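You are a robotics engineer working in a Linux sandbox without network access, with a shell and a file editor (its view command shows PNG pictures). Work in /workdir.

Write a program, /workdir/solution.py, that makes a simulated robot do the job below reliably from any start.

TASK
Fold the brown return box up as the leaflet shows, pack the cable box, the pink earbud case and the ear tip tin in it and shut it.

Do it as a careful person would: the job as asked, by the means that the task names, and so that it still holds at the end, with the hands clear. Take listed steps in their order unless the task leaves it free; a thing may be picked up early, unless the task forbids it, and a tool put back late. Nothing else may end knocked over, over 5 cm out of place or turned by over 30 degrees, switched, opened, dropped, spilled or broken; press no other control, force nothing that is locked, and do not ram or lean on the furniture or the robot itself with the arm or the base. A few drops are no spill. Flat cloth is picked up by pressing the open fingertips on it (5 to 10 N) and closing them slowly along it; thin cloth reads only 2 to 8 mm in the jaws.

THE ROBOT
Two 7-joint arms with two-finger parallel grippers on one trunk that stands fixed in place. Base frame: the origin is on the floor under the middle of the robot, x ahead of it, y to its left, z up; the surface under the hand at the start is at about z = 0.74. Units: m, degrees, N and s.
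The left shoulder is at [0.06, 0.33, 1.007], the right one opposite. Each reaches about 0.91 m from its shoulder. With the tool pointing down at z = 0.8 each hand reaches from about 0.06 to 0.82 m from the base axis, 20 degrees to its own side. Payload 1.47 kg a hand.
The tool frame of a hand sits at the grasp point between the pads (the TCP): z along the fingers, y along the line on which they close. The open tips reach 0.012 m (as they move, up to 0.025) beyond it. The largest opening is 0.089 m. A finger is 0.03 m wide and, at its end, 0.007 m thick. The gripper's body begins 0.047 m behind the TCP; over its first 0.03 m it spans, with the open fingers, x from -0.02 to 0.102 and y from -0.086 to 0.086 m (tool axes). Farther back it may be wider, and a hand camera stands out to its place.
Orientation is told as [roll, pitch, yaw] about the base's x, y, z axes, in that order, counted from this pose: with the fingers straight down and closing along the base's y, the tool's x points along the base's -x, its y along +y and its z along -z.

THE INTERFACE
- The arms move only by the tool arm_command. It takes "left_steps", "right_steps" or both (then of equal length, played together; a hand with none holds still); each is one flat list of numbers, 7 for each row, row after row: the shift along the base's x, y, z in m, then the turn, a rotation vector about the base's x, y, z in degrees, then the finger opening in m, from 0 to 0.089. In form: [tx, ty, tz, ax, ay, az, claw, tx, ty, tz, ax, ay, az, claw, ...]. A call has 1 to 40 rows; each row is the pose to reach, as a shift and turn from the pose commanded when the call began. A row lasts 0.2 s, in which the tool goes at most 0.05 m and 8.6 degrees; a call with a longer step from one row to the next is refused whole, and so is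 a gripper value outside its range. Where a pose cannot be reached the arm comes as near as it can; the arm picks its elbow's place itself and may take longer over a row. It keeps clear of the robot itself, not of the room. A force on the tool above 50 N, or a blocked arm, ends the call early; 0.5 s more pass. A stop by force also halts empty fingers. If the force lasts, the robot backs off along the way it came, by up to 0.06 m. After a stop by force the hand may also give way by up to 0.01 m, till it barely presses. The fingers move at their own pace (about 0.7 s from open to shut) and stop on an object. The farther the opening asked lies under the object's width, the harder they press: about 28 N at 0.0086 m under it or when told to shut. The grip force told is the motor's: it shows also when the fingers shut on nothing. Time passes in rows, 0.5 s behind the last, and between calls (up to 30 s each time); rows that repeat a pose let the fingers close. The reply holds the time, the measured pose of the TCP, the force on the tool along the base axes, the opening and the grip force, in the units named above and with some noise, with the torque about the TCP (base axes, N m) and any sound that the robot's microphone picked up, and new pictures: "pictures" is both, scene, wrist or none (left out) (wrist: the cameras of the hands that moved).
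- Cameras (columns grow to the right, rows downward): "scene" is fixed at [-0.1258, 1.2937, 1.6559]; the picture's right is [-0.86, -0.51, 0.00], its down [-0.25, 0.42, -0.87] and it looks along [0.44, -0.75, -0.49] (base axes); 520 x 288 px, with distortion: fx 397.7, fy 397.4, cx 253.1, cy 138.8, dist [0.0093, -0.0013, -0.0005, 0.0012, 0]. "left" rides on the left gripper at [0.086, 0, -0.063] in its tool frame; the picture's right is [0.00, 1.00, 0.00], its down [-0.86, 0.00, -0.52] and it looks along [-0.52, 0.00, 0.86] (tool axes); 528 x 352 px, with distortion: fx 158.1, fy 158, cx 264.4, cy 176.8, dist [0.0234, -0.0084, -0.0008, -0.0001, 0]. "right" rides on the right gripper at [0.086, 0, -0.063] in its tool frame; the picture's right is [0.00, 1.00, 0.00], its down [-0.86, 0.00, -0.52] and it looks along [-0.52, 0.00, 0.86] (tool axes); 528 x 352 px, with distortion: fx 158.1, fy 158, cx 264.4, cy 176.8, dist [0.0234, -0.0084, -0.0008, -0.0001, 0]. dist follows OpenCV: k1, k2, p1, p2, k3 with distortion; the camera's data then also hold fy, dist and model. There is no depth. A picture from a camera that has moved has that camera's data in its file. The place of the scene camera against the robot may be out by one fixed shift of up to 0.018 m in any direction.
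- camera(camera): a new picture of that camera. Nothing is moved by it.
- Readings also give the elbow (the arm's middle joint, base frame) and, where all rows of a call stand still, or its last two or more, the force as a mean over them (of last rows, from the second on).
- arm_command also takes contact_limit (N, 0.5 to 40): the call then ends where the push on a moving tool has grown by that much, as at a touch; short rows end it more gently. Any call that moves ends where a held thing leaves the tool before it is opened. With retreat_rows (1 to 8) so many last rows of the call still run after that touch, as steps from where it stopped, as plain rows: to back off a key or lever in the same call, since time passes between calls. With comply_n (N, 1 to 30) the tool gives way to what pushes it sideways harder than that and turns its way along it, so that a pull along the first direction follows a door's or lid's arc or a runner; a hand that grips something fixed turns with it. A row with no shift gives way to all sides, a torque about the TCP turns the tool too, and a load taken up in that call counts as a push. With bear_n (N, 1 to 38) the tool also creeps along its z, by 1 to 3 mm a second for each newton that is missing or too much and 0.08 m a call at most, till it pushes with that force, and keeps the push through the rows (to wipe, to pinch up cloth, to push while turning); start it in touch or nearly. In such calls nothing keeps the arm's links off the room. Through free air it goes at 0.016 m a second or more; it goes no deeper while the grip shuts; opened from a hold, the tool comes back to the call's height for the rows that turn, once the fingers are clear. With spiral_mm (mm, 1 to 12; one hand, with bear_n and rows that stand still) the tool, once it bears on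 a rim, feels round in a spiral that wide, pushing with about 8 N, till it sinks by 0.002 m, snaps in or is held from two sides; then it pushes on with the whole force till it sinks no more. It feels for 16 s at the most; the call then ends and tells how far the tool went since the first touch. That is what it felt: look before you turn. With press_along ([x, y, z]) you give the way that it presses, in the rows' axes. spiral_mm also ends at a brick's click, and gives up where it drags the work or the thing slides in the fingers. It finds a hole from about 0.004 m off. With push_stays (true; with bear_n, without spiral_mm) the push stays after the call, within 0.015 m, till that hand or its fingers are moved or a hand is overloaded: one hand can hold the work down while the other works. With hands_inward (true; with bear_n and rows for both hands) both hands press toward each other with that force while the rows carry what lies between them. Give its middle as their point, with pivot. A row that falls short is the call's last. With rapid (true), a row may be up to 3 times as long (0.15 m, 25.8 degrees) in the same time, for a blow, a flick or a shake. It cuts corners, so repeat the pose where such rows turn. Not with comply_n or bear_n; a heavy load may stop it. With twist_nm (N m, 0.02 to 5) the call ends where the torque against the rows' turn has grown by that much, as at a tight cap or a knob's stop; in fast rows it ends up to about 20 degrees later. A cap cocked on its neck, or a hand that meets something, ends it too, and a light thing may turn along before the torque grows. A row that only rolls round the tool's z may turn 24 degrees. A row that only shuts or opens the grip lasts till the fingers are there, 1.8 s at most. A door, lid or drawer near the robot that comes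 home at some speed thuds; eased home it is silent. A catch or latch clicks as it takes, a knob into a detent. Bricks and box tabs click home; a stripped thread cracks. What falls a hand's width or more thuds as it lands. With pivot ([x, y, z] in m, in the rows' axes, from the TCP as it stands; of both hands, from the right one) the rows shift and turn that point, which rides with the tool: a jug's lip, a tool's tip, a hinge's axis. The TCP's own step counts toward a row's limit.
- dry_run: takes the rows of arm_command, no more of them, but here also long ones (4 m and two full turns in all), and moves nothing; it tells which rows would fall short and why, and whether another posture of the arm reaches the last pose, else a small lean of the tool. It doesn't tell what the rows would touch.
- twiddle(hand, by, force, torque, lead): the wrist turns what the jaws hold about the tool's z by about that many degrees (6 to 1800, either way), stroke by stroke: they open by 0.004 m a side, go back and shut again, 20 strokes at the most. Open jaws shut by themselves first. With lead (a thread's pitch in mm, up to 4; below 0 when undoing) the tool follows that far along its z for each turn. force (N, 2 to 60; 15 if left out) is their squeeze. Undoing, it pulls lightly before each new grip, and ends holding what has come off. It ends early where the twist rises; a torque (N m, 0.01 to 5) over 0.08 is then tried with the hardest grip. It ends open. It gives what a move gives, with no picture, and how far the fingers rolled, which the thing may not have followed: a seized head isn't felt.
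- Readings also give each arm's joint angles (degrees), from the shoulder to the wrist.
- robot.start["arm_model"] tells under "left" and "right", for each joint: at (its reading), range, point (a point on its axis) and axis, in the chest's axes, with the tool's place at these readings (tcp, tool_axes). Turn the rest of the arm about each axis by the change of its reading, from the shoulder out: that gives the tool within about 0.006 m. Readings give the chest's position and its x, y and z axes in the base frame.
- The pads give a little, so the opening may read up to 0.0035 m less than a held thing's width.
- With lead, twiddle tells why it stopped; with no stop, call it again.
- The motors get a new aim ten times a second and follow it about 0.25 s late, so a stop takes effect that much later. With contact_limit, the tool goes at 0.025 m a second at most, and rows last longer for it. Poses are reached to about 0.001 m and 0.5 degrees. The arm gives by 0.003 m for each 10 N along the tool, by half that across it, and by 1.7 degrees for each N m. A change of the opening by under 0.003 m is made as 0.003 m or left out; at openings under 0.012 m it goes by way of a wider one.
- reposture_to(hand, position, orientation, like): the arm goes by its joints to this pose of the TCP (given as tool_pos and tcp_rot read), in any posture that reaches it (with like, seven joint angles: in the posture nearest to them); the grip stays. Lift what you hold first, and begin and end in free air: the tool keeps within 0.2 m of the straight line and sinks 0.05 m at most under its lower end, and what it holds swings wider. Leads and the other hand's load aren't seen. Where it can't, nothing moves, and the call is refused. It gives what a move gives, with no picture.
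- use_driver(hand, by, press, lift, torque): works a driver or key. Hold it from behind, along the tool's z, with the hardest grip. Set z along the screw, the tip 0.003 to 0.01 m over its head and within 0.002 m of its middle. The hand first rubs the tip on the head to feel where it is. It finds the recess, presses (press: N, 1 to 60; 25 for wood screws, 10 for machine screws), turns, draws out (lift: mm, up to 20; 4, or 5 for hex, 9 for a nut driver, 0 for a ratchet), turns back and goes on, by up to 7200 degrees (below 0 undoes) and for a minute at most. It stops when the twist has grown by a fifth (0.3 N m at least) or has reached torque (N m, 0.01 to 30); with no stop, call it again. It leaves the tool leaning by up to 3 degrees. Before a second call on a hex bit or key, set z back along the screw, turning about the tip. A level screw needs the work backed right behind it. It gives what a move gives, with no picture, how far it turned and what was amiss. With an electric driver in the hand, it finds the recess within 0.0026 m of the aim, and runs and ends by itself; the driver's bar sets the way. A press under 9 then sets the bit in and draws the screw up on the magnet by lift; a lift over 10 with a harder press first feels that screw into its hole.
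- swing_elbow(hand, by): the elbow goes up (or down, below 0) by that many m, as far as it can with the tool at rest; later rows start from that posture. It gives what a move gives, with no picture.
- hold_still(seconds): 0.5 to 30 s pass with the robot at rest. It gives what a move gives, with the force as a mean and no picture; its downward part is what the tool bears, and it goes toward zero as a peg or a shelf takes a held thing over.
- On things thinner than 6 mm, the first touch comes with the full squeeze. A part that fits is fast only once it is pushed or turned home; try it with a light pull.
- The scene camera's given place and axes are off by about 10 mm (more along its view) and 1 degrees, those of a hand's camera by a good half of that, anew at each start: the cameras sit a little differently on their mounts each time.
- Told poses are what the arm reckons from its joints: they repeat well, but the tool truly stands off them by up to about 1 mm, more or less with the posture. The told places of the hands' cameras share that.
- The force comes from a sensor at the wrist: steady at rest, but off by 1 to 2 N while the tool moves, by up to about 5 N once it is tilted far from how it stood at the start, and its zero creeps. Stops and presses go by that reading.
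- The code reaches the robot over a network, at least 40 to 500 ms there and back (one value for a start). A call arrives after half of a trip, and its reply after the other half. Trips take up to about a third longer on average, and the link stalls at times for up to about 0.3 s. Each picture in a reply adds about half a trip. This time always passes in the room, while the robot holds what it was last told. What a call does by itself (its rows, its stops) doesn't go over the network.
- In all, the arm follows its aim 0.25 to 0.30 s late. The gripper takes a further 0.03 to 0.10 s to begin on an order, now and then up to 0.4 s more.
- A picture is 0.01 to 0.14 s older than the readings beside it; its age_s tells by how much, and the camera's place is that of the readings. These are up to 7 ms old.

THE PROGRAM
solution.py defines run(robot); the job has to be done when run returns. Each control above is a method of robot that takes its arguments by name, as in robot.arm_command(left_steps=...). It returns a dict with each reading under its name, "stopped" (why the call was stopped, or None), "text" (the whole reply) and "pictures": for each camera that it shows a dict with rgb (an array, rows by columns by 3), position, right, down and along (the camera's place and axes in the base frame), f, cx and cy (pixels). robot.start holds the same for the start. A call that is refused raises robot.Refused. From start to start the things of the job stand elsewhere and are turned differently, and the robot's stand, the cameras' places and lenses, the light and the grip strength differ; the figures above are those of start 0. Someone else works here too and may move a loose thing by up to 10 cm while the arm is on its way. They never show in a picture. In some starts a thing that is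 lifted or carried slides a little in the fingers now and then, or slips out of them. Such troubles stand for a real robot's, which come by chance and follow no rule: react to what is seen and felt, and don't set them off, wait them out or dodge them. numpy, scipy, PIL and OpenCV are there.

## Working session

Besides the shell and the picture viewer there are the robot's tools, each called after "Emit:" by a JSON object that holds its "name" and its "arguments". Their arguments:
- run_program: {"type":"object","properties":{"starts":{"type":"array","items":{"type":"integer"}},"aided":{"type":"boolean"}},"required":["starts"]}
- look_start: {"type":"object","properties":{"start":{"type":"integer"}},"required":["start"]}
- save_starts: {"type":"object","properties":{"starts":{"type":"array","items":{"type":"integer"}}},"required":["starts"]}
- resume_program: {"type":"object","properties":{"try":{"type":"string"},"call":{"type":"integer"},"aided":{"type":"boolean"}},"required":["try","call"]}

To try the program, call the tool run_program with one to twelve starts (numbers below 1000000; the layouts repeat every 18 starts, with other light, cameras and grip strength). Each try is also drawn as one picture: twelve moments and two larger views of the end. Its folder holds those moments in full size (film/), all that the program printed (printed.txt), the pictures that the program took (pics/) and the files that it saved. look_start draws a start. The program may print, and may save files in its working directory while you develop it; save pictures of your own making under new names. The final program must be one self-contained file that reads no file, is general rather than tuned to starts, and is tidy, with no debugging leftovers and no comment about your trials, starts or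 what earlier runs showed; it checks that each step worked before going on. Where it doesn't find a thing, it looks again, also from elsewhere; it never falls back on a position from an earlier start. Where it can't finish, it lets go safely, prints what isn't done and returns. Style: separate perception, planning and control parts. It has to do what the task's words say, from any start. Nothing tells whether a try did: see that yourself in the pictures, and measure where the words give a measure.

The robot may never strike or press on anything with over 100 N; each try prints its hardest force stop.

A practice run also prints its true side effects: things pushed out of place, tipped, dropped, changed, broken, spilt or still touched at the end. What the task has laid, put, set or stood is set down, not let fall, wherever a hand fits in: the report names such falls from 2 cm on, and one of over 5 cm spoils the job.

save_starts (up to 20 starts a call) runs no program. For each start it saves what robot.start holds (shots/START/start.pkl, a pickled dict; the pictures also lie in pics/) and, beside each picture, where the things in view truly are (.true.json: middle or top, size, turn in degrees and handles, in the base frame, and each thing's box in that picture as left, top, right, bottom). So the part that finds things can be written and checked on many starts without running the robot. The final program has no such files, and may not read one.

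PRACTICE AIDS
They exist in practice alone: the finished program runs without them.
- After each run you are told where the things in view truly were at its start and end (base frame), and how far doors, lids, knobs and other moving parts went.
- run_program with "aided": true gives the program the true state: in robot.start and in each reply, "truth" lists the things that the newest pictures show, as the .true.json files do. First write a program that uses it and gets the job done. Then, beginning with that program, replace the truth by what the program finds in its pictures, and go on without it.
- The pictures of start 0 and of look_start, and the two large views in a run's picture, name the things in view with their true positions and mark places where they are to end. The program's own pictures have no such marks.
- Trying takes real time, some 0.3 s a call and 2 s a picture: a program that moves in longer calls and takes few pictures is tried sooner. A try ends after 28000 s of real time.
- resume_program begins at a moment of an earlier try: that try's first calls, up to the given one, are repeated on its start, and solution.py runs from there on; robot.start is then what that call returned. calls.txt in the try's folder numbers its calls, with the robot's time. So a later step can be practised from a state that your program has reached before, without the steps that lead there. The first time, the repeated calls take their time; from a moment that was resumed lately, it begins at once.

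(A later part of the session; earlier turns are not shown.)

Emit:
{"name": "run_program", "arguments": {"starts": [12,4,11,0], "aided": true}}

```text
start 12: the program ran to its end; ended at 220 s after 97 calls; force stops 0; side effects: return box is still touched; picture: runs/041_start12/film.png
truly, at the start (base frame, m): brown return box middle [0.469, -0.068, 0.741], turned -62.0 degrees; cable box middle [0.553, -0.308, 0.749], turned -105.0 degrees; brown return box inside top [0.471, -0.067, 0.743], turned -62.0 degrees; pink earbud case middle [0.41, 0.196, 0.751], turned 74.0 degrees; ear tip tin middle [0.385, -0.311, 0.748], turned -47.0 degrees; brown return box left side middle [0.415, 0.035, 0.741], turned to 0.0 degrees (shut 90.0, open 0.0); brown return box left front ear middle [0.337, -0.006, 0.741], turned to -0.0 degrees (shut 90.0, open 0.0); brown return box left back ear middle [0.491, 0.076, 0.741], turned to 0.0 degrees (shut 90.0, open 0.0); brown return box right front ear middle [0.446, -0.212, 0.741], turned to -0.0 degrees (shut 90.0, open 0.0); brown return box inner wall middle [0.343, -0.135, 0.741], turned to -0.0 degrees (shut 90.0, open 0.0); brown return box wall top middle [0.367, -0.122, 0.741], turned to -0.0 degrees (shut 90.0, open 0.0); brown return box front wall middle [0.392, -0.108, 0.741], turned to -0.0 degrees (shut 90.0, open 0.0); brown return box right side middle [0.524, -0.171, 0.741], turned to 0.0 degrees (shut 90.0, open 0.0); brown return box back wall middle [0.546, -0.027, 0.741], turned to -0.0 degrees (shut 90.0, open 0.0); brown return box left lid wing middle [0.571, 0.105, 0.741], turned to 0.0 degrees (shut 90.0, open 0.0); brown return box lid middle [0.618, 0.011, 0.741], turned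 to -0.0 degrees (shut 90.0, open 0.0)
truly, at the end (base frame, m): brown return box middle [0.466, 0.02, 0.741], turned -180.0 degrees; cable box middle [0.553, -0.308, 0.749], turned -105.0 degrees; brown return box inside top [0.466, 0.018, 0.743], turned -180.0 degrees; pink earbud case middle [0.564, 0.239, 0.751], turned 74.0 degrees; ear tip tin middle [0.385, -0.311, 0.748], turned -47.0 degrees; brown return box front wall middle [0.466, 0.107, 0.742], turned to 0.4 degrees (shut 90.0, open 0.0); brown return box wall top middle [0.466, 0.135, 0.742], turned to -0.0 degrees (shut 90.0, open 0.0); brown return box inner wall middle [0.465, 0.163, 0.742], turned to -0.0 degrees (shut 90.0, open 0.0); brown return box left side middle [0.562, 0.02, 0.766], turned to 79.4 degrees (shut 90.0, open 0.0); brown return box right side middle [0.368, 0.019, 0.766], turned to 75.5 degrees (shut 90.0, open 0.0); brown return box right front ear middle [0.359, 0.106, 0.763], turned to -17.8 degrees (shut 90.0, open 0.0); brown return box left front ear middle [0.573, 0.105, 0.764], turned to -23.6 degrees (shut 90.0, open 0.0); brown return box left back ear middle [0.535, -0.042, 0.771], turned to 81.9 degrees (shut 90.0, open 0.0); brown return box right back ear middle [0.395, -0.042, 0.773], turned to 82.6 degrees (shut 90.0, open 0.0); brown return box back wall middle [0.466, -0.067, 0.741], turned to 0.0 degrees (shut 90.0, open 0.0); brown return box lid middle [0.467, -0.148, 0.742], turned to 0.3 degrees (shut 90.0, open 0.0)
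truly, parts that move: brown return box left side turns from 90 (shut) to 0 (open) degrees: 0 at the start, 0 to 154.9 on the way, 79.4 at the end; brown return box left front ear turns from 90 (shut) to 0 (open) degrees: -0 at the start, -55.6 to -0 on the way, -23.6 at the end; brown return box left back ear turns from 90 (shut) to 0 (open) degrees: 0 at the start, -55.5 to 157.3 on the way, 81.9 at the end; brown return box right front ear turns from 90 (shut) to 0 (open) degrees: -0 at the start, -34 to -0 on the way, -17.8 at the end; brown return box inner wall turns from 90 (shut) to 0 (open) degrees: -0 at the start, -0 to -0 on the way, -0 at the end; brown return box wall top turns from 90 (shut) to 0 (open) degrees: -0 at the start, -0 to -0 on the way, -0 at the end; brown return box front wall turns from 90 (shut) to 0 (open) degrees: -0 at the start, -0 to 0.4 on the way, 0.4 at the end; brown return box right side turns from 90 (shut) to 0 (open) degrees: 0 at the start, 0 to 149.1 on the way, 75.5 at the end

start 4: the program ran to its end; ended at 290 s after 124 calls; force stops 0; side effects: return box is still touched; picture: runs/041_start4/film.png
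truly, at the start (base frame, m): brown return box middle [0.539, -0.29, 0.741], turned 173.0 degrees; cable box middle [0.299, -0.355, 0.749], turned -95.0 degrees; brown return box inside top [0.539, -0.292, 0.743], turned 173.0 degrees; pink earbud case middle [0.302, -0.034, 0.751], turned 0.0 degrees; ear tip tin middle [0.35, -0.214, 0.748], turned 44.0 degrees; brown return box right lid wing middle [0.414, -0.448, 0.741], turned to 0.0 degrees (shut 90.0, open 0.0); brown return box right front ear middle [0.434, -0.189, 0.741], turned to -0.0 degrees (shut 90.0, open 0.0); brown return box right back ear middle [0.413, -0.362, 0.741], turned to 0.0 degrees (shut 90.0, open 0.0); brown return box inner wall middle [0.556, -0.148, 0.741], turned to 0.0 degrees (shut 90.0, open 0.0); brown return box wall top middle [0.553, -0.176, 0.741], turned to 0.0 degrees (shut 90.0, open 0.0); brown return box front wall middle [0.549, -0.204, 0.741], turned to -0.0 degrees (shut 90.0, open 0.0); brown return box right side middle [0.423, -0.276, 0.741], turned to -0.0 degrees (shut 90.0, open 0.0); brown return box lid middle [0.519, -0.457, 0.741], turned to -0.0 degrees (shut 90.0, open 0.0); brown return box lid flap middle [0.51, -0.534, 0.741], turned to -0.0 degrees (shut 90.0, open 0.0); brown return box back wall middle [0.529, -0.376, 0.741], turned to -0.0 degrees (shut 90.0, open 0.0); brown return box left front ear middle [0.665, -0.217, 0.741], turned to -0.0 degrees (shut 90.0, open 0.0)
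truly, at the end (base frame, m): brown return box middle [0.466, -0.008, 0.741], turned 180.0 degrees; cable box middle [0.299, -0.355, 0.749], turned -95.0 degrees; brown return box inside top [0.466, -0.01, 0.743], turned 180.0 degrees; pink earbud case middle [0.301, -0.525, 0.751], turned 0.0 degrees; ear tip tin middle [0.381, -0.557, 0.748], turned 45.0 degrees; brown return box front wall middle [0.466, 0.079, 0.742], turned to 0.7 degrees (shut 90.0, open 0.0); brown return box wall top middle [0.466, 0.107, 0.742], turned to -0.0 degrees (shut 90.0, open 0.0); brown return box inner wall middle [0.466, 0.135, 0.742], turned to -0.0 degrees (shut 90.0, open 0.0); brown return box right side middle [0.37, -0.008, 0.766], turned to 80.2 degrees (shut 90.0, open 0.0); brown return box left side middle [0.565, -0.008, 0.765], turned to 72.4 degrees (shut 90.0, open 0.0); brown return box left front ear middle [0.57, 0.079, 0.764], turned to -11.1 degrees (shut 90.0, open 0.0); brown return box right front ear middle [0.357, 0.076, 0.764], turned to -28.0 degrees (shut 90.0, open 0.0); brown return box right back ear middle [0.397, -0.069, 0.771], turned to 83.3 degrees (shut 90.0, open 0.0); brown return box left back ear middle [0.538, -0.07, 0.774], turned to 82.8 degrees (shut 90.0, open 0.0); brown return box back wall middle [0.466, -0.095, 0.741], turned to 0.0 degrees (shut 90.0, open 0.0); brown return box lid middle [0.466, -0.176, 0.742], turned to 0.2 degrees (shut 90.0, open 0.0)
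truly, parts that move: brown return box right lid wing turns from 90 (shut) to 0 (open) degrees: 0 at the start, 0 to 0.2 on the way, 0.2 at the end; brown return box right front ear turns from 90 (shut) to 0 (open) degrees: -0 at the start, -70.2 to -0 on the way, -28 at the end; brown return box right back ear turns from 90 (shut) to 0 (open) degrees: 0 at the start, -70.1 to 157.9 on the way, 83.3 at the end; brown return box inner wall turns from 90 (shut) to 0 (open) degrees: 0 at the start, 0 to 0 on the way, -0 at the end; brown return box wall top turns from 90 (shut) to 0 (open) degrees: 0 at the start, 0 to 0 on the way, -0 at the end; brown return box front wall turns from 90 (shut) to 0 (open) degrees: -0 at the start, -0 to 0.7 on the way, 0.7 at the end; brown return box right side turns from 90 (shut) to 0 (open) degrees: -0 at the start, -0 to 159 on the way, 80.2 at the end; brown return box lid turns from 90 (shut) to 0 (open) degrees: -0 at the start, -0 to 0.2 on the way, 0.2 at the end

start 11: the program ran to its end; ended at 207 s after 94 calls; force stops 1, the hardest at 57 N; side effects: return box is still touched; return box right back ear is still touched; picture: runs/041_start11/film.png
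truly, at the start (base frame, m): brown return box middle [0.384, -0.099, 0.741], turned -98.0 degrees; cable box middle [0.27, -0.309, 0.749], turned -34.0 degrees; brown return box inside top [0.386, -0.099, 0.743], turned -98.0 degrees; pink earbud case middle [0.278, 0.164, 0.751], turned 30.0 degrees; ear tip tin middle [0.354, -0.307, 0.748], turned 15.0 degrees; brown return box left back ear middle [0.486, 0.004, 0.741], turned to 0.0 degrees (shut 90.0, open 0.0); brown return box left lid wing middle [0.569, -0.019, 0.741], turned to 0.0 degrees (shut 90.0, open 0.0); brown return box left side middle [0.401, 0.017, 0.741], turned to 0.0 degrees (shut 90.0, open 0.0); brown return box back wall middle [0.47, -0.111, 0.741], turned to -0.0 degrees (shut 90.0, open 0.0); brown return box lid middle [0.551, -0.123, 0.741], turned to -0.0 degrees (shut 90.0, open 0.0); brown return box lid flap middle [0.627, -0.134, 0.741], turned to 0.0 degrees (shut 90.0, open 0.0); brown return box left front ear middle [0.314, 0.029, 0.741], turned to -0.0 degrees (shut 90.0, open 0.0); brown return box right lid wing middle [0.539, -0.227, 0.741], turned to 0.0 degrees (shut 90.0, open 0.0); brown return box front wall middle [0.298, -0.086, 0.741], turned to -0.0 degrees (shut 90.0, open 0.0); brown return box right back ear middle [0.453, -0.226, 0.741], turned to 0.0 degrees (shut 90.0, open 0.0); repaired phone middle [0.601, 0.252, 0.783], turned -90.0 degrees
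truly, at the end (base frame, m): brown return box middle [0.477, 0.01, 0.741], turned -174.0 degrees; cable box middle [0.27, -0.309, 0.749], turned -34.0 degrees; brown return box inside top [0.477, 0.008, 0.743], turned -174.0 degrees; pink earbud case middle [0.278, 0.164, 0.751], turned 30.0 degrees; ear tip tin middle [0.363, -0.324, 0.748], turned 14.0 degrees; brown return box right back ear middle [0.413, -0.076, 0.766], turned to 41.4 degrees (shut 90.0, open 0.0); brown return box front wall middle [0.469, 0.096, 0.742], turned to 1.0 degrees (shut 90.0, open 0.0); brown return box wall top middle [0.466, 0.124, 0.742], turned to -0.0 degrees (shut 90.0, open 0.0); brown return box right lid wing middle [0.389, -0.171, 0.742], turned to 0.6 degrees (shut 90.0, open 0.0); brown return box back wall middle [0.486, -0.077, 0.741], turned to 0.0 degrees (shut 90.0, open 0.0); brown return box right side middle [0.387, 0.001, 0.767], turned to 92.3 degrees (shut 90.0, open 0.0); brown return box inner wall middle [0.463, 0.152, 0.743], turned to -0.0 degrees (shut 90.0, open 0.0); brown return box right front ear middle [0.366, 0.084, 0.767], turned to -26.3 degrees (shut 90.0, open 0.0); brown return box left side middle [0.574, 0.019, 0.766], turned to 77.7 degrees (shut 90.0, open 0.0); brown return box lid middle [0.494, -0.158, 0.742], turned to 0.3 degrees (shut 90.0, open 0.0); brown return box left front ear middle [0.576, 0.105, 0.764], turned to -21.1 degrees (shut 90.0, open 0.0)
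truly, parts that move: brown return box left back ear turns from 90 (shut) to 0 (open) degrees: 0 at the start, -40 to 156.6 on the way, 81.9 at the end; brown return box left lid wing turns from 90 (shut) to 0 (open) degrees: 0 at the start, 0 to 0.4 on the way, 0.4 at the end; brown return box left side turns from 90 (shut) to 0 (open) degrees: 0 at the start, 0 to 150.7 on the way, 77.7 at the end; brown return box back wall turns from 90 (shut) to 0 (open) degrees: -0 at the start, -0 to 0.2 on the way, 0 at the end; brown return box lid turns from 90 (shut) to 0 (open) degrees: -0 at the start, -0.1 to 0.3 on the way, 0.3 at the end; brown return box lid flap turns from 90 (shut) to 0 (open) degrees: 0 at the start, 0 to 0 on the way, -0 at the end; brown return box left front ear turns from 90 (shut) to 0 (open) degrees: -0 at the start, -40 to -0 on the way, -21.1 at the end; brown return box right lid wing turns from 90 (shut) to 0 (open) degrees: 0 at the start, 0 to 0.6 on the way, 0.6 at the end

start 0: the program ran to its end; ended at 239 s after 109 calls; force stops 0; side effects: return box is still touched; picture: runs/041_start0/film.png
truly, at the start (base frame, m): brown return box middle [0.584, 0.054, 0.741], turned -83.0 degrees; cable box middle [0.682, -0.189, 0.749], turned -42.0 degrees; brown return box inside top [0.585, 0.054, 0.743], turned -83.0 degrees; pink earbud case middle [0.472, 0.31, 0.751], turned 129.0 degrees; ear tip tin middle [0.434, -0.07, 0.748], turned -87.0 degrees; brown return box right front ear middle [0.51, -0.071, 0.741], turned to 0.0 degrees (shut 90.0, open 0.0); brown return box right side middle [0.597, -0.062, 0.741], turned to 0.0 degrees (shut 90.0, open 0.0); brown return box left front ear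 middle [0.483, 0.16, 0.741], turned to -0.0 degrees (shut 90.0, open 0.0); brown return box wall top middle [0.469, 0.041, 0.741], turned to -0.0 degrees (shut 90.0, open 0.0); brown return box front wall middle [0.497, 0.044, 0.741], turned to -0.0 degrees (shut 90.0, open 0.0); brown return box inner wall middle [0.441, 0.038, 0.741], turned to -0.0 degrees (shut 90.0, open 0.0); brown return box right back ear middle [0.682, -0.052, 0.742], turned to 0.0 degrees (shut 90.0, open 0.0); brown return box left side middle [0.57, 0.17, 0.741], turned to 0.0 degrees (shut 90.0, open 0.0); green lead middle [0.469, 0.434, 0.742]; brown return box back wall middle [0.67, 0.064, 0.741], turned to -0.0 degrees (shut 90.0, open 0.0); brown return box right lid wing middle [0.766, -0.031, 0.742], turned to 0.0 degrees (shut 90.0, open 0.0)
truly, at the end (base frame, m): brown return box middle [0.513, 0.018, 0.741], turned -180.0 degrees; cable box middle [0.679, -0.379, 0.749], turned -42.0 degrees; brown return box inside top [0.513, 0.016, 0.743], turned -180.0 degrees; pink earbud case middle [0.472, 0.31, 0.751], turned 129.0 degrees; ear tip tin middle [0.432, -0.299, 0.748], turned -87.0 degrees; brown return box front wall middle [0.513, 0.105, 0.742], turned to 0.3 degrees (shut 90.0, open 0.0); brown return box wall top middle [0.513, 0.133, 0.742], turned to -0.0 degrees (shut 90.0, open 0.0); brown return box inner wall middle [0.513, 0.161, 0.742], turned to -0.0 degrees (shut 90.0, open 0.0); brown return box right side middle [0.414, 0.018, 0.766], turned to 73.2 degrees (shut 90.0, open 0.0); brown return box left side middle [0.611, 0.018, 0.766], turned to 74.5 degrees (shut 90.0, open 0.0); brown return box right front ear middle [0.407, 0.104, 0.763], turned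 to -14.9 degrees (shut 90.0, open 0.0); brown return box left front ear middle [0.619, 0.104, 0.763], turned to -15.7 degrees (shut 90.0, open 0.0); brown return box right back ear middle [0.441, -0.044, 0.773], turned to 82.4 degrees (shut 90.0, open 0.0); brown return box left back ear middle [0.585, -0.045, 0.773], turned to 81.1 degrees (shut 90.0, open 0.0); brown return box back wall middle [0.513, -0.069, 0.741], turned to 0.1 degrees (shut 90.0, open 0.0); brown return box lid middle [0.513, -0.15, 0.742], turned to 0.2 degrees (shut 90.0, open 0.0)
truly, parts that move: brown return box right front ear turns from 90 (shut) to 0 (open) degrees: 0 at the start, -33 to 0 on the way, -14.9 at the end; brown return box right side turns from 90 (shut) to 0 (open) degrees: 0 at the start, 0 to 148.8 on the way, 73.2 at the end; brown return box left front ear turns from 90 (shut) to 0 (open) degrees: -0 at the start, -36.5 to -0 on the way, -15.7 at the end; brown return box wall top turns from 90 (shut) to 0 (open) degrees: -0 at the start, -0 to -0 on the way, -0 at the end; brown return box front wall turns from 90 (shut) to 0 (open) degrees: -0 at the start, -0 to 0.3 on the way, 0.3 at the end; brown return box inner wall turns from 90 (shut) to 0 (open) degrees: -0 at the start, -0 to -0 on the way, -0 at the end; brown return box right back ear turns from 90 (shut) to 0 (open) degrees: 0 at the start, -33 to 156.6 on the way, 82.4 at the end; brown return box left side turns from 90 (shut) to 0 (open) degrees: 0 at the start, 0 to 149.7 on the way, 74.5 at the end
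```

```bash
cd /workdir; cat last.sh; ls runs | tail -12; wc -l src/*.py
```

```text
# last.sh [run] [grep pattern]: the logs of a run
n=${1:-$(ls /workdir/runs | tail -1 | cut -c1-3)}
for d in /workdir/runs/${n}_*; do echo "== $(basename $d)"; cat $(find $d -name out.txt) | grep -a -E "${2:-.}" | cut -c1-200; done; date +%T
040_start109
040_start110
040_start111
040_start112
040_start113
040_start114
040_start115
040_start116
041_start0
041_start11
041_start12
041_start4
  267 src/a_geometry.py
  391 src/b_perception.py
  389 src/c_planning.py
  131 src/d_control.py
  518 src/e_job.py
   91 src/z_debug.py
 1787 total
```

```bash
cd /workdir; cat src/a_geometry.py; cat src/z_debug.py
```

```text
"""Fold the return box as the leaflet shows, pack three things in it and shut it.

Lengths are in mm and angles in degrees.  Places are in the base axes with z = 0 on the desk,
or in the box's own axes: u from the front wall to the lid, v to the left of that, z up.
The file has five parts: geometry, perception, planning, control and the job itself.
"""
import re
from dataclasses import dataclass, field, replace
from functools import partial

import cv2
import numpy as np
from scipy.optimize import least_squares
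from scipy.spatial import cKDTree
from scipy.spatial.transform import Rotation


# ======================================================================================
# Geometry: poses, the hands, the box and the things to pack
# ======================================================================================

DESK = np.array([0.0, 0.0, 740.0])
X, Y, Z = np.eye(3)
FINGERS_DOWN = np.diag([-1.0, 1.0, -1.0])
HANDS = ("left", "right")
SIGN = {"left": 1, "right": -1}
OTHER = {"left": "right", "right": "left"}
WIDE = 89.0


class Trouble(Exception):
    """A step did not work."""


def sin(angle):
    return np.sin(np.radians(angle))


def cos(angle):
    return np.cos(np.radians(angle))


def wrap(angle, middle=0.0, period=360.0):
    return (angle - middle + period / 2) % period - period / 2 + middle


def unit(vector):
    return np.asarray(vector, float) / np.linalg.norm(vector)


def spin(axis, angle):
    return Rotation.from_rotvec(unit(axis) * angle, degrees=True).as_matrix()


def angle_between(first, second):
    return np.degrees(Rotation.from_matrix(second @ first.T).magnitude())


def facing(yaw, lean=0.0, toward=X):
    """Tool axes at this yaw, with the top of the tool leaning toward a level direction."""
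    return spin(np.cross(Z, toward), lean) @ spin(Z, yaw) @ FINGERS_DOWN


def finger_reach(opening):
    """How far the fingertips stand beyond the TCP."""
    return np.sqrt(55.0 ** 2 - (opening / 2 - 9.0) ** 2) - 30.04


@dataclass(frozen=True)
class Pose:
    """Place of the TCP, axes of the tool and opening of the fingers."""
    p: np.ndarray
    axes: np.ndarray
    opening: float

    def __add__(self, shift):
        return replace(self, p=self.p + shift)

    def __sub__(self, shift):
        return replace(self, p=self.p - shift)

    def opened(self, opening):
        return replace(self, opening=opening)

    def turned(self, rotation, about):
        return Pose(about + rotation @ (self.p - about), rotation @ self.axes, self.opening)

    def toward(self, goal, share):
        turn = Rotation.from_matrix(goal.axes @ self.axes.T).as_rotvec() * share
        return Pose(self.p + (goal.p - self.p) * share,
                    Rotation.from_rotvec(turn).as_matrix() @ self.axes,
                    self.opening + (goal.opening - self.opening) * share)

    def yaw(self):
        """The turn about the upright that is left once the lean is taken out."""
        m = self.axes @ FINGERS_DOWN
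        return np.degrees(np.arctan2(m[1, 0] - m[0, 1], m[0, 0] + m[1, 1]))


def tips_at(point, axes, opening=0.0, x=0.0, y=0.0):
    """The pose that puts the spot (x, y) of the plane of the fingertips at a point."""
    return Pose(np.asarray(point, float) - axes @ [x, y, finger_reach(opening)], axes, opening)


def pad_at(point, side, axes, opening):
    """The pose that puts the tip of the pad of the finger on that side at a point."""
    return tips_at(point, axes, opening, y=np.sign(axes[:, 1] @ side) * opening / 2)


def shoulder(hand):
    return np.array([60.0, 330.0 * SIGN[hand], 1007.0]) - DESK


def wrist(pose):
    return pose.p - 246.0 * pose.axes[:, 2]


def hand_balls(pose, camera=True):
    """Balls (x, y, z, radius) that cover a hand."""
    half, tip = pose.opening / 2, finger_reach(pose.opening)
    balls = [(4, 0, -165, 45), (0, 0, -210, 50), (-40, 0, -85, 26)]
    for side in (1, -1):
        balls += [(x, side * (half + 6), tip - back, 9) for x in (-7, 7) for back in (7, 20, 33)]
        balls += [(0, side * (half + 14), tip - 46, 16), (0, side * (half + 24), tip - 62, 17),
                  (0, side * (half + 62) / 2, tip / 2 - 76, 18), (2, side * 22, -76, 28),
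                  (2, side * 20, -118, 32)]
    if camera:
        balls += [(90, 0, -82, 27), (55, 0, -105, 18)]
    balls = np.array(balls, float)
    return np.c_[pose.p + balls[:, :3] @ pose.axes.T, balls[:, 3]]


CARD = 3.0


def _mirrored(half):
    return half + [(u, -v) for u, v in reversed(half)]


def _panels():
    """name: (parent, point on the hinge, way from the hinge to the free edge, flat outline)"""
    panels = {
        "floor": (None, (0, 0), X, _mirrored([(-61.5, 91.5), (61.6, 91.5)])),
        "front wall": ("floor", (-61.5, 0), -X, _mirrored([(-61.5, 93), (-111.5, 93)])),
        "wall top": ("front wall", (-111.5, 0), -X, _mirrored([(-111.5, 89), (-118.4, 89)])),
        "inner wall": ("wall top", (-118.4, 0), -X, _mirrored([(-118.4, 88.7), (-164.8, 86)])),
        "back wall": ("floor", (61.6, 0), X, _mirrored([(61.6, 91.5), (111.6, 91.5)])),
        "lid": ("back wall", (111.6, 0), X, _mirrored([(111.6, 86.9), (224.6, 86.9)])),
        "flap": ("lid", (224.6, 0), X, _mirrored([(224.6, 82.5), (267.8, 71.3)])),
    }
    wing = [(119.3, 86.9), (120.9, 94.8), (127, 103.8), (135.9, 112), (148.7, 120.5),
            (166, 129.3), (203.3, 129.3), (219.8, 86.9)]
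    ear = [(58.3, 94.7), (116.6, 94.7), (116.6, 129.7), (96.8, 139.7), (58.3, 139.7)]
    side = [(-58.3, 91.5), (58.3, 91.5), (58.3, 141.8), (-58.3, 141.8)]
    tab = [(-164.8, 35), (-167.7, 37), (-167.7, 66), (-164.8, 68)]
    for name, s in SIGN.items():
        panels[f"{name} tab"] = ("inner wall", (-164.8, 0), -X, [(u, s * v) for u, v in tab])
        panels[f"{name} wing"] = ("lid", (187, s * 86.9), s * Y, [(u, s * v) for u, v in wing])
        panels[f"{name} side"] = ("floor", (0, s * 91.5), s * Y, [(u, s * v) for u, v in side])
        for end, e in (("front", -1), ("back", 1)):
            panels[f"{name} {end} ear"] = (f"{name} side", (e * 58.3, 0), e * X,
                                           [(e * u, s * v) for u, v in ear])
    return panels


PANELS = _panels()
BACK_HINGE = np.array([61.6, 0.0, CARD / 2])


@dataclass(frozen=True)
class Box:
    """Where the box lies and how far its panels are folded.

    The fold named "tipped" is the angle by which the tray is tipped back while the lid lies still."""
    x: float
    y: float
    yaw: float
    folds: dict = field(default_factory=dict)

    @property
    def origin(self):
        return np.array([self.x, self.y, 0.0])

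    @property
    def axes(self):
        c, s = cos(self.yaw), sin(self.yaw)
        return np.array([[c, -s, 0], [s, c, 0], [0, 0, 1.0]])

    def point(self, local):
        return self.origin + np.asarray(local, float) @ self.axes.T

    def local(self, point):
        return (np.asarray(point, float) - self.origin) @ self.axes

    def pose(self, local):
        return Pose(self.point(local.p), self.axes @ local.axes, local.opening)

    def fold(self, name):
        return self.folds.get(name, 0.0)

    def folded(self, folds):
        return replace(self, folds={**self.folds, **folds})

    def moved(self, dx, dy, turn=0.0):
        return replace(self, x=self.x + dx, y=self.y + dy, yaw=self.yaw + turn)

    def offset(self, other):
        """How far apart the two are, at the worse end of the blank."""
        ends = [[-165, 0, 0], [225, 0, 0]]
        return np.linalg.norm(self.point(ends) - other.point(ends), axis=1).max()

    def faces(self):
        """name: the corners of that panel's two faces, shaped (2, corners, 3)"""
        rotation = spin(Y, self.fold("tipped"))
        frames = {None: (self.axes @ rotation, self.point(BACK_HINGE - rotation @ BACK_HINGE))}
        faces = {}
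        for name, (parent, hinge, way, outline) in PANELS.items():
            axes, origin = frames[parent]
            angle = self.fold(name) + (self.fold("tipped") if name == "back wall" else 0)
            if angle:
                rotation = spin(np.cross(way, Z), angle)
                pivot = np.array([*hinge, CARD / 2])
                axes, origin = axes @ rotation, origin + axes @ (pivot - rotation @ pivot)
            frames[name] = axes, origin
            corners = np.array([[(u, v, z) for u, v in outline] for z in (0.0, CARD)])
            faces[name] = origin + corners @ axes.T
        return faces


@dataclass(frozen=True)
class Thing:
    """A thing to pack: its size, how round its corners are and where it lies."""
    name: str
    length: float
    width: float
    height: float
    corner: float
    x: float = 0.0
    y: float = 0.0
    yaw: float = 0.0

    @property
    def foot(self):
        return np.array([self.x, self.y, 0.0])

    @property
    def round(self):
        return self.length == self.width

    def at(self, x, y, yaw):
        return replace(self, x=x, y=y, yaw=yaw)

    def hull(self):
        """Points on the surface, enough to give the outline from any side."""
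        around = np.arange(7.5, 360, 15)
        ring = np.c_[cos(around), sin(around), 0 * around]
        core = np.sign(ring) * [self.length / 2 - self.corner, self.width / 2 - self.corner, 0]
        bevel = 1.0 if self.round else self.height / 4
        levels = [(0, bevel), (bevel, 0), (self.height - bevel, 0), (self.height, bevel)]
        points = np.vstack([core + ring * max(self.corner - inset, 0) + z * Z for z, inset in levels])
        return self.foot + points @ spin(Z, self.yaw).T


CABLE_BOX = Thing("cable box", 56, 40, 18, 0)
EARBUD_CASE = Thing("earbud case", 58, 44, 23, 15)
TIN = Thing("ear tip tin", 39, 39, 17, 19.5)
THINGS = (EARBUD_CASE, TIN, CABLE_BOX)


# ---------------- debugging wrapper (not part of the final program) ----------------
import builtins, inspect, pickle, os, time, traceback
def print(*a):
    with open('out.txt','a') as f: builtins.print(*a,file=f)
SHORT={'left side':'LS','right side':'RS','left front ear':'LF','right front ear':'RF','left back ear':'LB','right back ear':'RB','front wall':'FW','wall top':'WT','inner wall':'IW','back wall':'BW','lid':'LID','left wing':'LW','right wing':'RW','flap':'FL','tipped':'TIP'}
TN={'left wing':'left lid wing','right wing':'right lid wing','flap':'lid flap'}
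TT={'earbud case':'pink earbud case','ear tip tin':'ear tip tin','cable box':'cable box'}
def fm(x): return '('+','.join(str(int(round(a))) for a in x)+')'
class Spy:
    def __init__(s,robot,n0=0): s.r=robot; s.n=n0; s.truth={}; s.seen={}; s.Refused=robot.Refused; s.start=robot.start; s.note(robot.start); s.pics=False; s.t=0
    def note(s,r):
        T=r.get('truth')
        if T: s.truth.update({t['name']:t for t in (T['things'] if isinstance(T,dict) else T)})
        s.t=r.get('time_s',getattr(s,'t',0))
    def __getattr__(s,k):
        def f(**kw):
            if k=='arm_command' and s.pics: kw['pictures']='wrist'
            r=getattr(s.r,k)(**kw); s.n+=1; s.note(r); return r
        return f
    def angles(s):
        now={v:s.truth['brown return box '+TN.get(k,k)]['now'] for k,v in SHORT.items() if 'brown return box '+TN.get(k,k) in s.truth}
        new={v:a for v,a in now.items() if abs(a-s.seen.get(v,0))>1.4}; s.seen.update(new)
        return ' '.join(f'{v}={a:.0f}' for v,a in new.items())
    def err(s,box):
        b=s.truth.get('brown return box')
        if not b: return ''
        f=box.faces()['floor'].mean((0,1)); e=(f-(np.array(b['centre'])*1000-DESK))@box.axes
        return f" err{fm([e[0],e[1],wrap(box.yaw-b['yaw']-90)])}"
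def run(robot):
    spy=Spy(robot,CALL0); job=Job(spy); J={'step':''}
    if STATE:
        st=pickle.load(open(STATE,'rb')); job.box=Box(*st['box']); job.site=Box(*st['site']); job.free=st['free']; job.holding=st['holding']
        job.desk=DeskMap.__new__(DeskMap); job.desk.__dict__.update(st['desk']); job.things={k:Thing(*v) for k,v in st['things'].items()}
        job.arms.mounts.update(st['mounts']); job.arms.aim={h:Pose(*v) for h,v in st['aim'].items()}; job.arms.adrift=st['adrift']
    def state():
        t=lambda o:tuple(getattr(o,k) for k in o.__dataclass_fields__)
        return dict(box=t(job.box),site=t(job.site),free=job.free,holding=job.holding,desk=job.desk.__dict__,things={k:t(v) for k,v in job.things.items()},mounts=job.arms.mounts,aim={h:t(v) for h,v in job.arms.aim.items()},adrift=job.arms.adrift,call=spy.n)
    def who():
        for f in inspect.stack()[2:]:
            if f.function not in ('go','go_both','move','_send','send','squeeze','fly','go_home','<genexpr>'): return f'{f.function}:{f.lineno}'
    send0=Arms._send
    def send(self,rows,options):
        w=who(); spy.pics=any(k in J['step'] for k in PICS) and not w.startswith('travel')
        stopped=send0(self,rows,options); o=''; B=job.box.axes if job.box else np.eye(3)
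        for h,g in rows[-1].items():
            p=self.pose(h); e=(p.p-g.p)@B; F=self.force(h)@B; x=''
            if abs(e).max()>1.9: x+=f' e{fm(e)}'
            if abs(F).max()>3.4: x+=f' F{fm(F)}'
            if abs(p.opening-g.opening)>1.9: x+=f' w{p.opening:.1f}'
            j=self.reply[h+'_joint angles']
            if abs(j[4])>90 or abs(j[5])<12 or abs(j[6])>165: x+=f' J{fm(j)}'
            if x: o+=' '+h[0].upper()+x
        ex=[l[:150] for l in self.reply['text'].split('\n') if re.search('heard|out of reach|stopped in',l) and 'as much as was asked' not in l]
        a=spy.angles() if spy.pics else ''
        if o or ex or a or stopped: print(f'  #{spy.n} {w}{o}', a, *ex, 'touch' if stopped and not ex else '')
        return stopped
    Arms._send=send
    look0=Arms.view; views=[]
    def view(self,hand,picture):
        v=look0(self,hand,picture); pickle.dump(dict(pic={**picture,'rgb':np.asarray(picture['rgb'])},hand=hand,balls=v.balls,mounts=self.mounts,box=job.box and (job.box.x,job.box.y,job.box.yaw,job.box.folds),truth=spy.truth,step=J['step']),open(f'view_{spy.n:03d}_{hand}.pkl','wb')); return v
    Arms.view=view
    loc0=locate_box
    def loc(view,box,doubts):
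        b,q=loc0(view,box,doubts); L=sorted({n for c in doubts for n in c[0]})
        print(f'  #{spy.n} see {view.hand[0].upper()} q{q:.2f} mv{box.offset(b):.1f}{spy.err(b)}',' '.join(f'{SHORT[n].lower()}={b.fold(n):.0f}' for n in L),'|',spy.angles()); return b,q
    globals()['locate_box']=loc
    find0=find_thing
    def find(views,thing,near=None,within=150.0):
        f=find0(views,thing,near,within); t=spy.truth.get(TT[thing.name]); w=inspect.stack()[1].function
        if w!='note_things' or (f and np.linalg.norm(f.foot-thing.foot)>12):
            print(f'  #{spy.n} {w} {thing.name}',f and fm([f.x,f.y,f.yaw]),('err'+fm([f.x-t['centre'][0]*1000,f.y-t['centre'][1]*1000,wrap(f.yaw-t['yaw'],0,180)*(not f.round)])) if f and t else '')
        return f
    globals()['find_thing']=find
    for nm in ('feel_desk','set_down'):
        def mk(f0,nm=nm):
            def f(self,*a,**k): r=f0(self,*a,**k); print(f'  #{spy.n} {nm} {r:.1f}'); return r
            return f
        setattr(Arms,nm,mk(getattr(Arms,nm)))
    steps=job.steps(); c0=time.process_time()
    try:
        for i,(name,step) in enumerate(steps):
            if i<FIRST: continue
            if i>LAST: break
            J['step']=name; print(f'[{i}] {name} call {spy.n} t={spy.t:.0f} cpu={time.process_time()-c0:.0f}', job.box and fm([job.box.x,job.box.y,job.box.yaw]))
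            if job.box: pickle.dump(state(),open(f'state_{i:02d}.pkl','wb'))
            if not job.attempt(name,step,TRIES): print('FAILED',name); break
        else: job.withdraw(); print(f'DONE t={spy.t:.0f}'); spy.camera(camera='scene'); print(spy.angles())
        if job.box: pickle.dump(state(),open(f'state_end.pkl','wb'))
    except Exception: print(traceback.format_exc())
```

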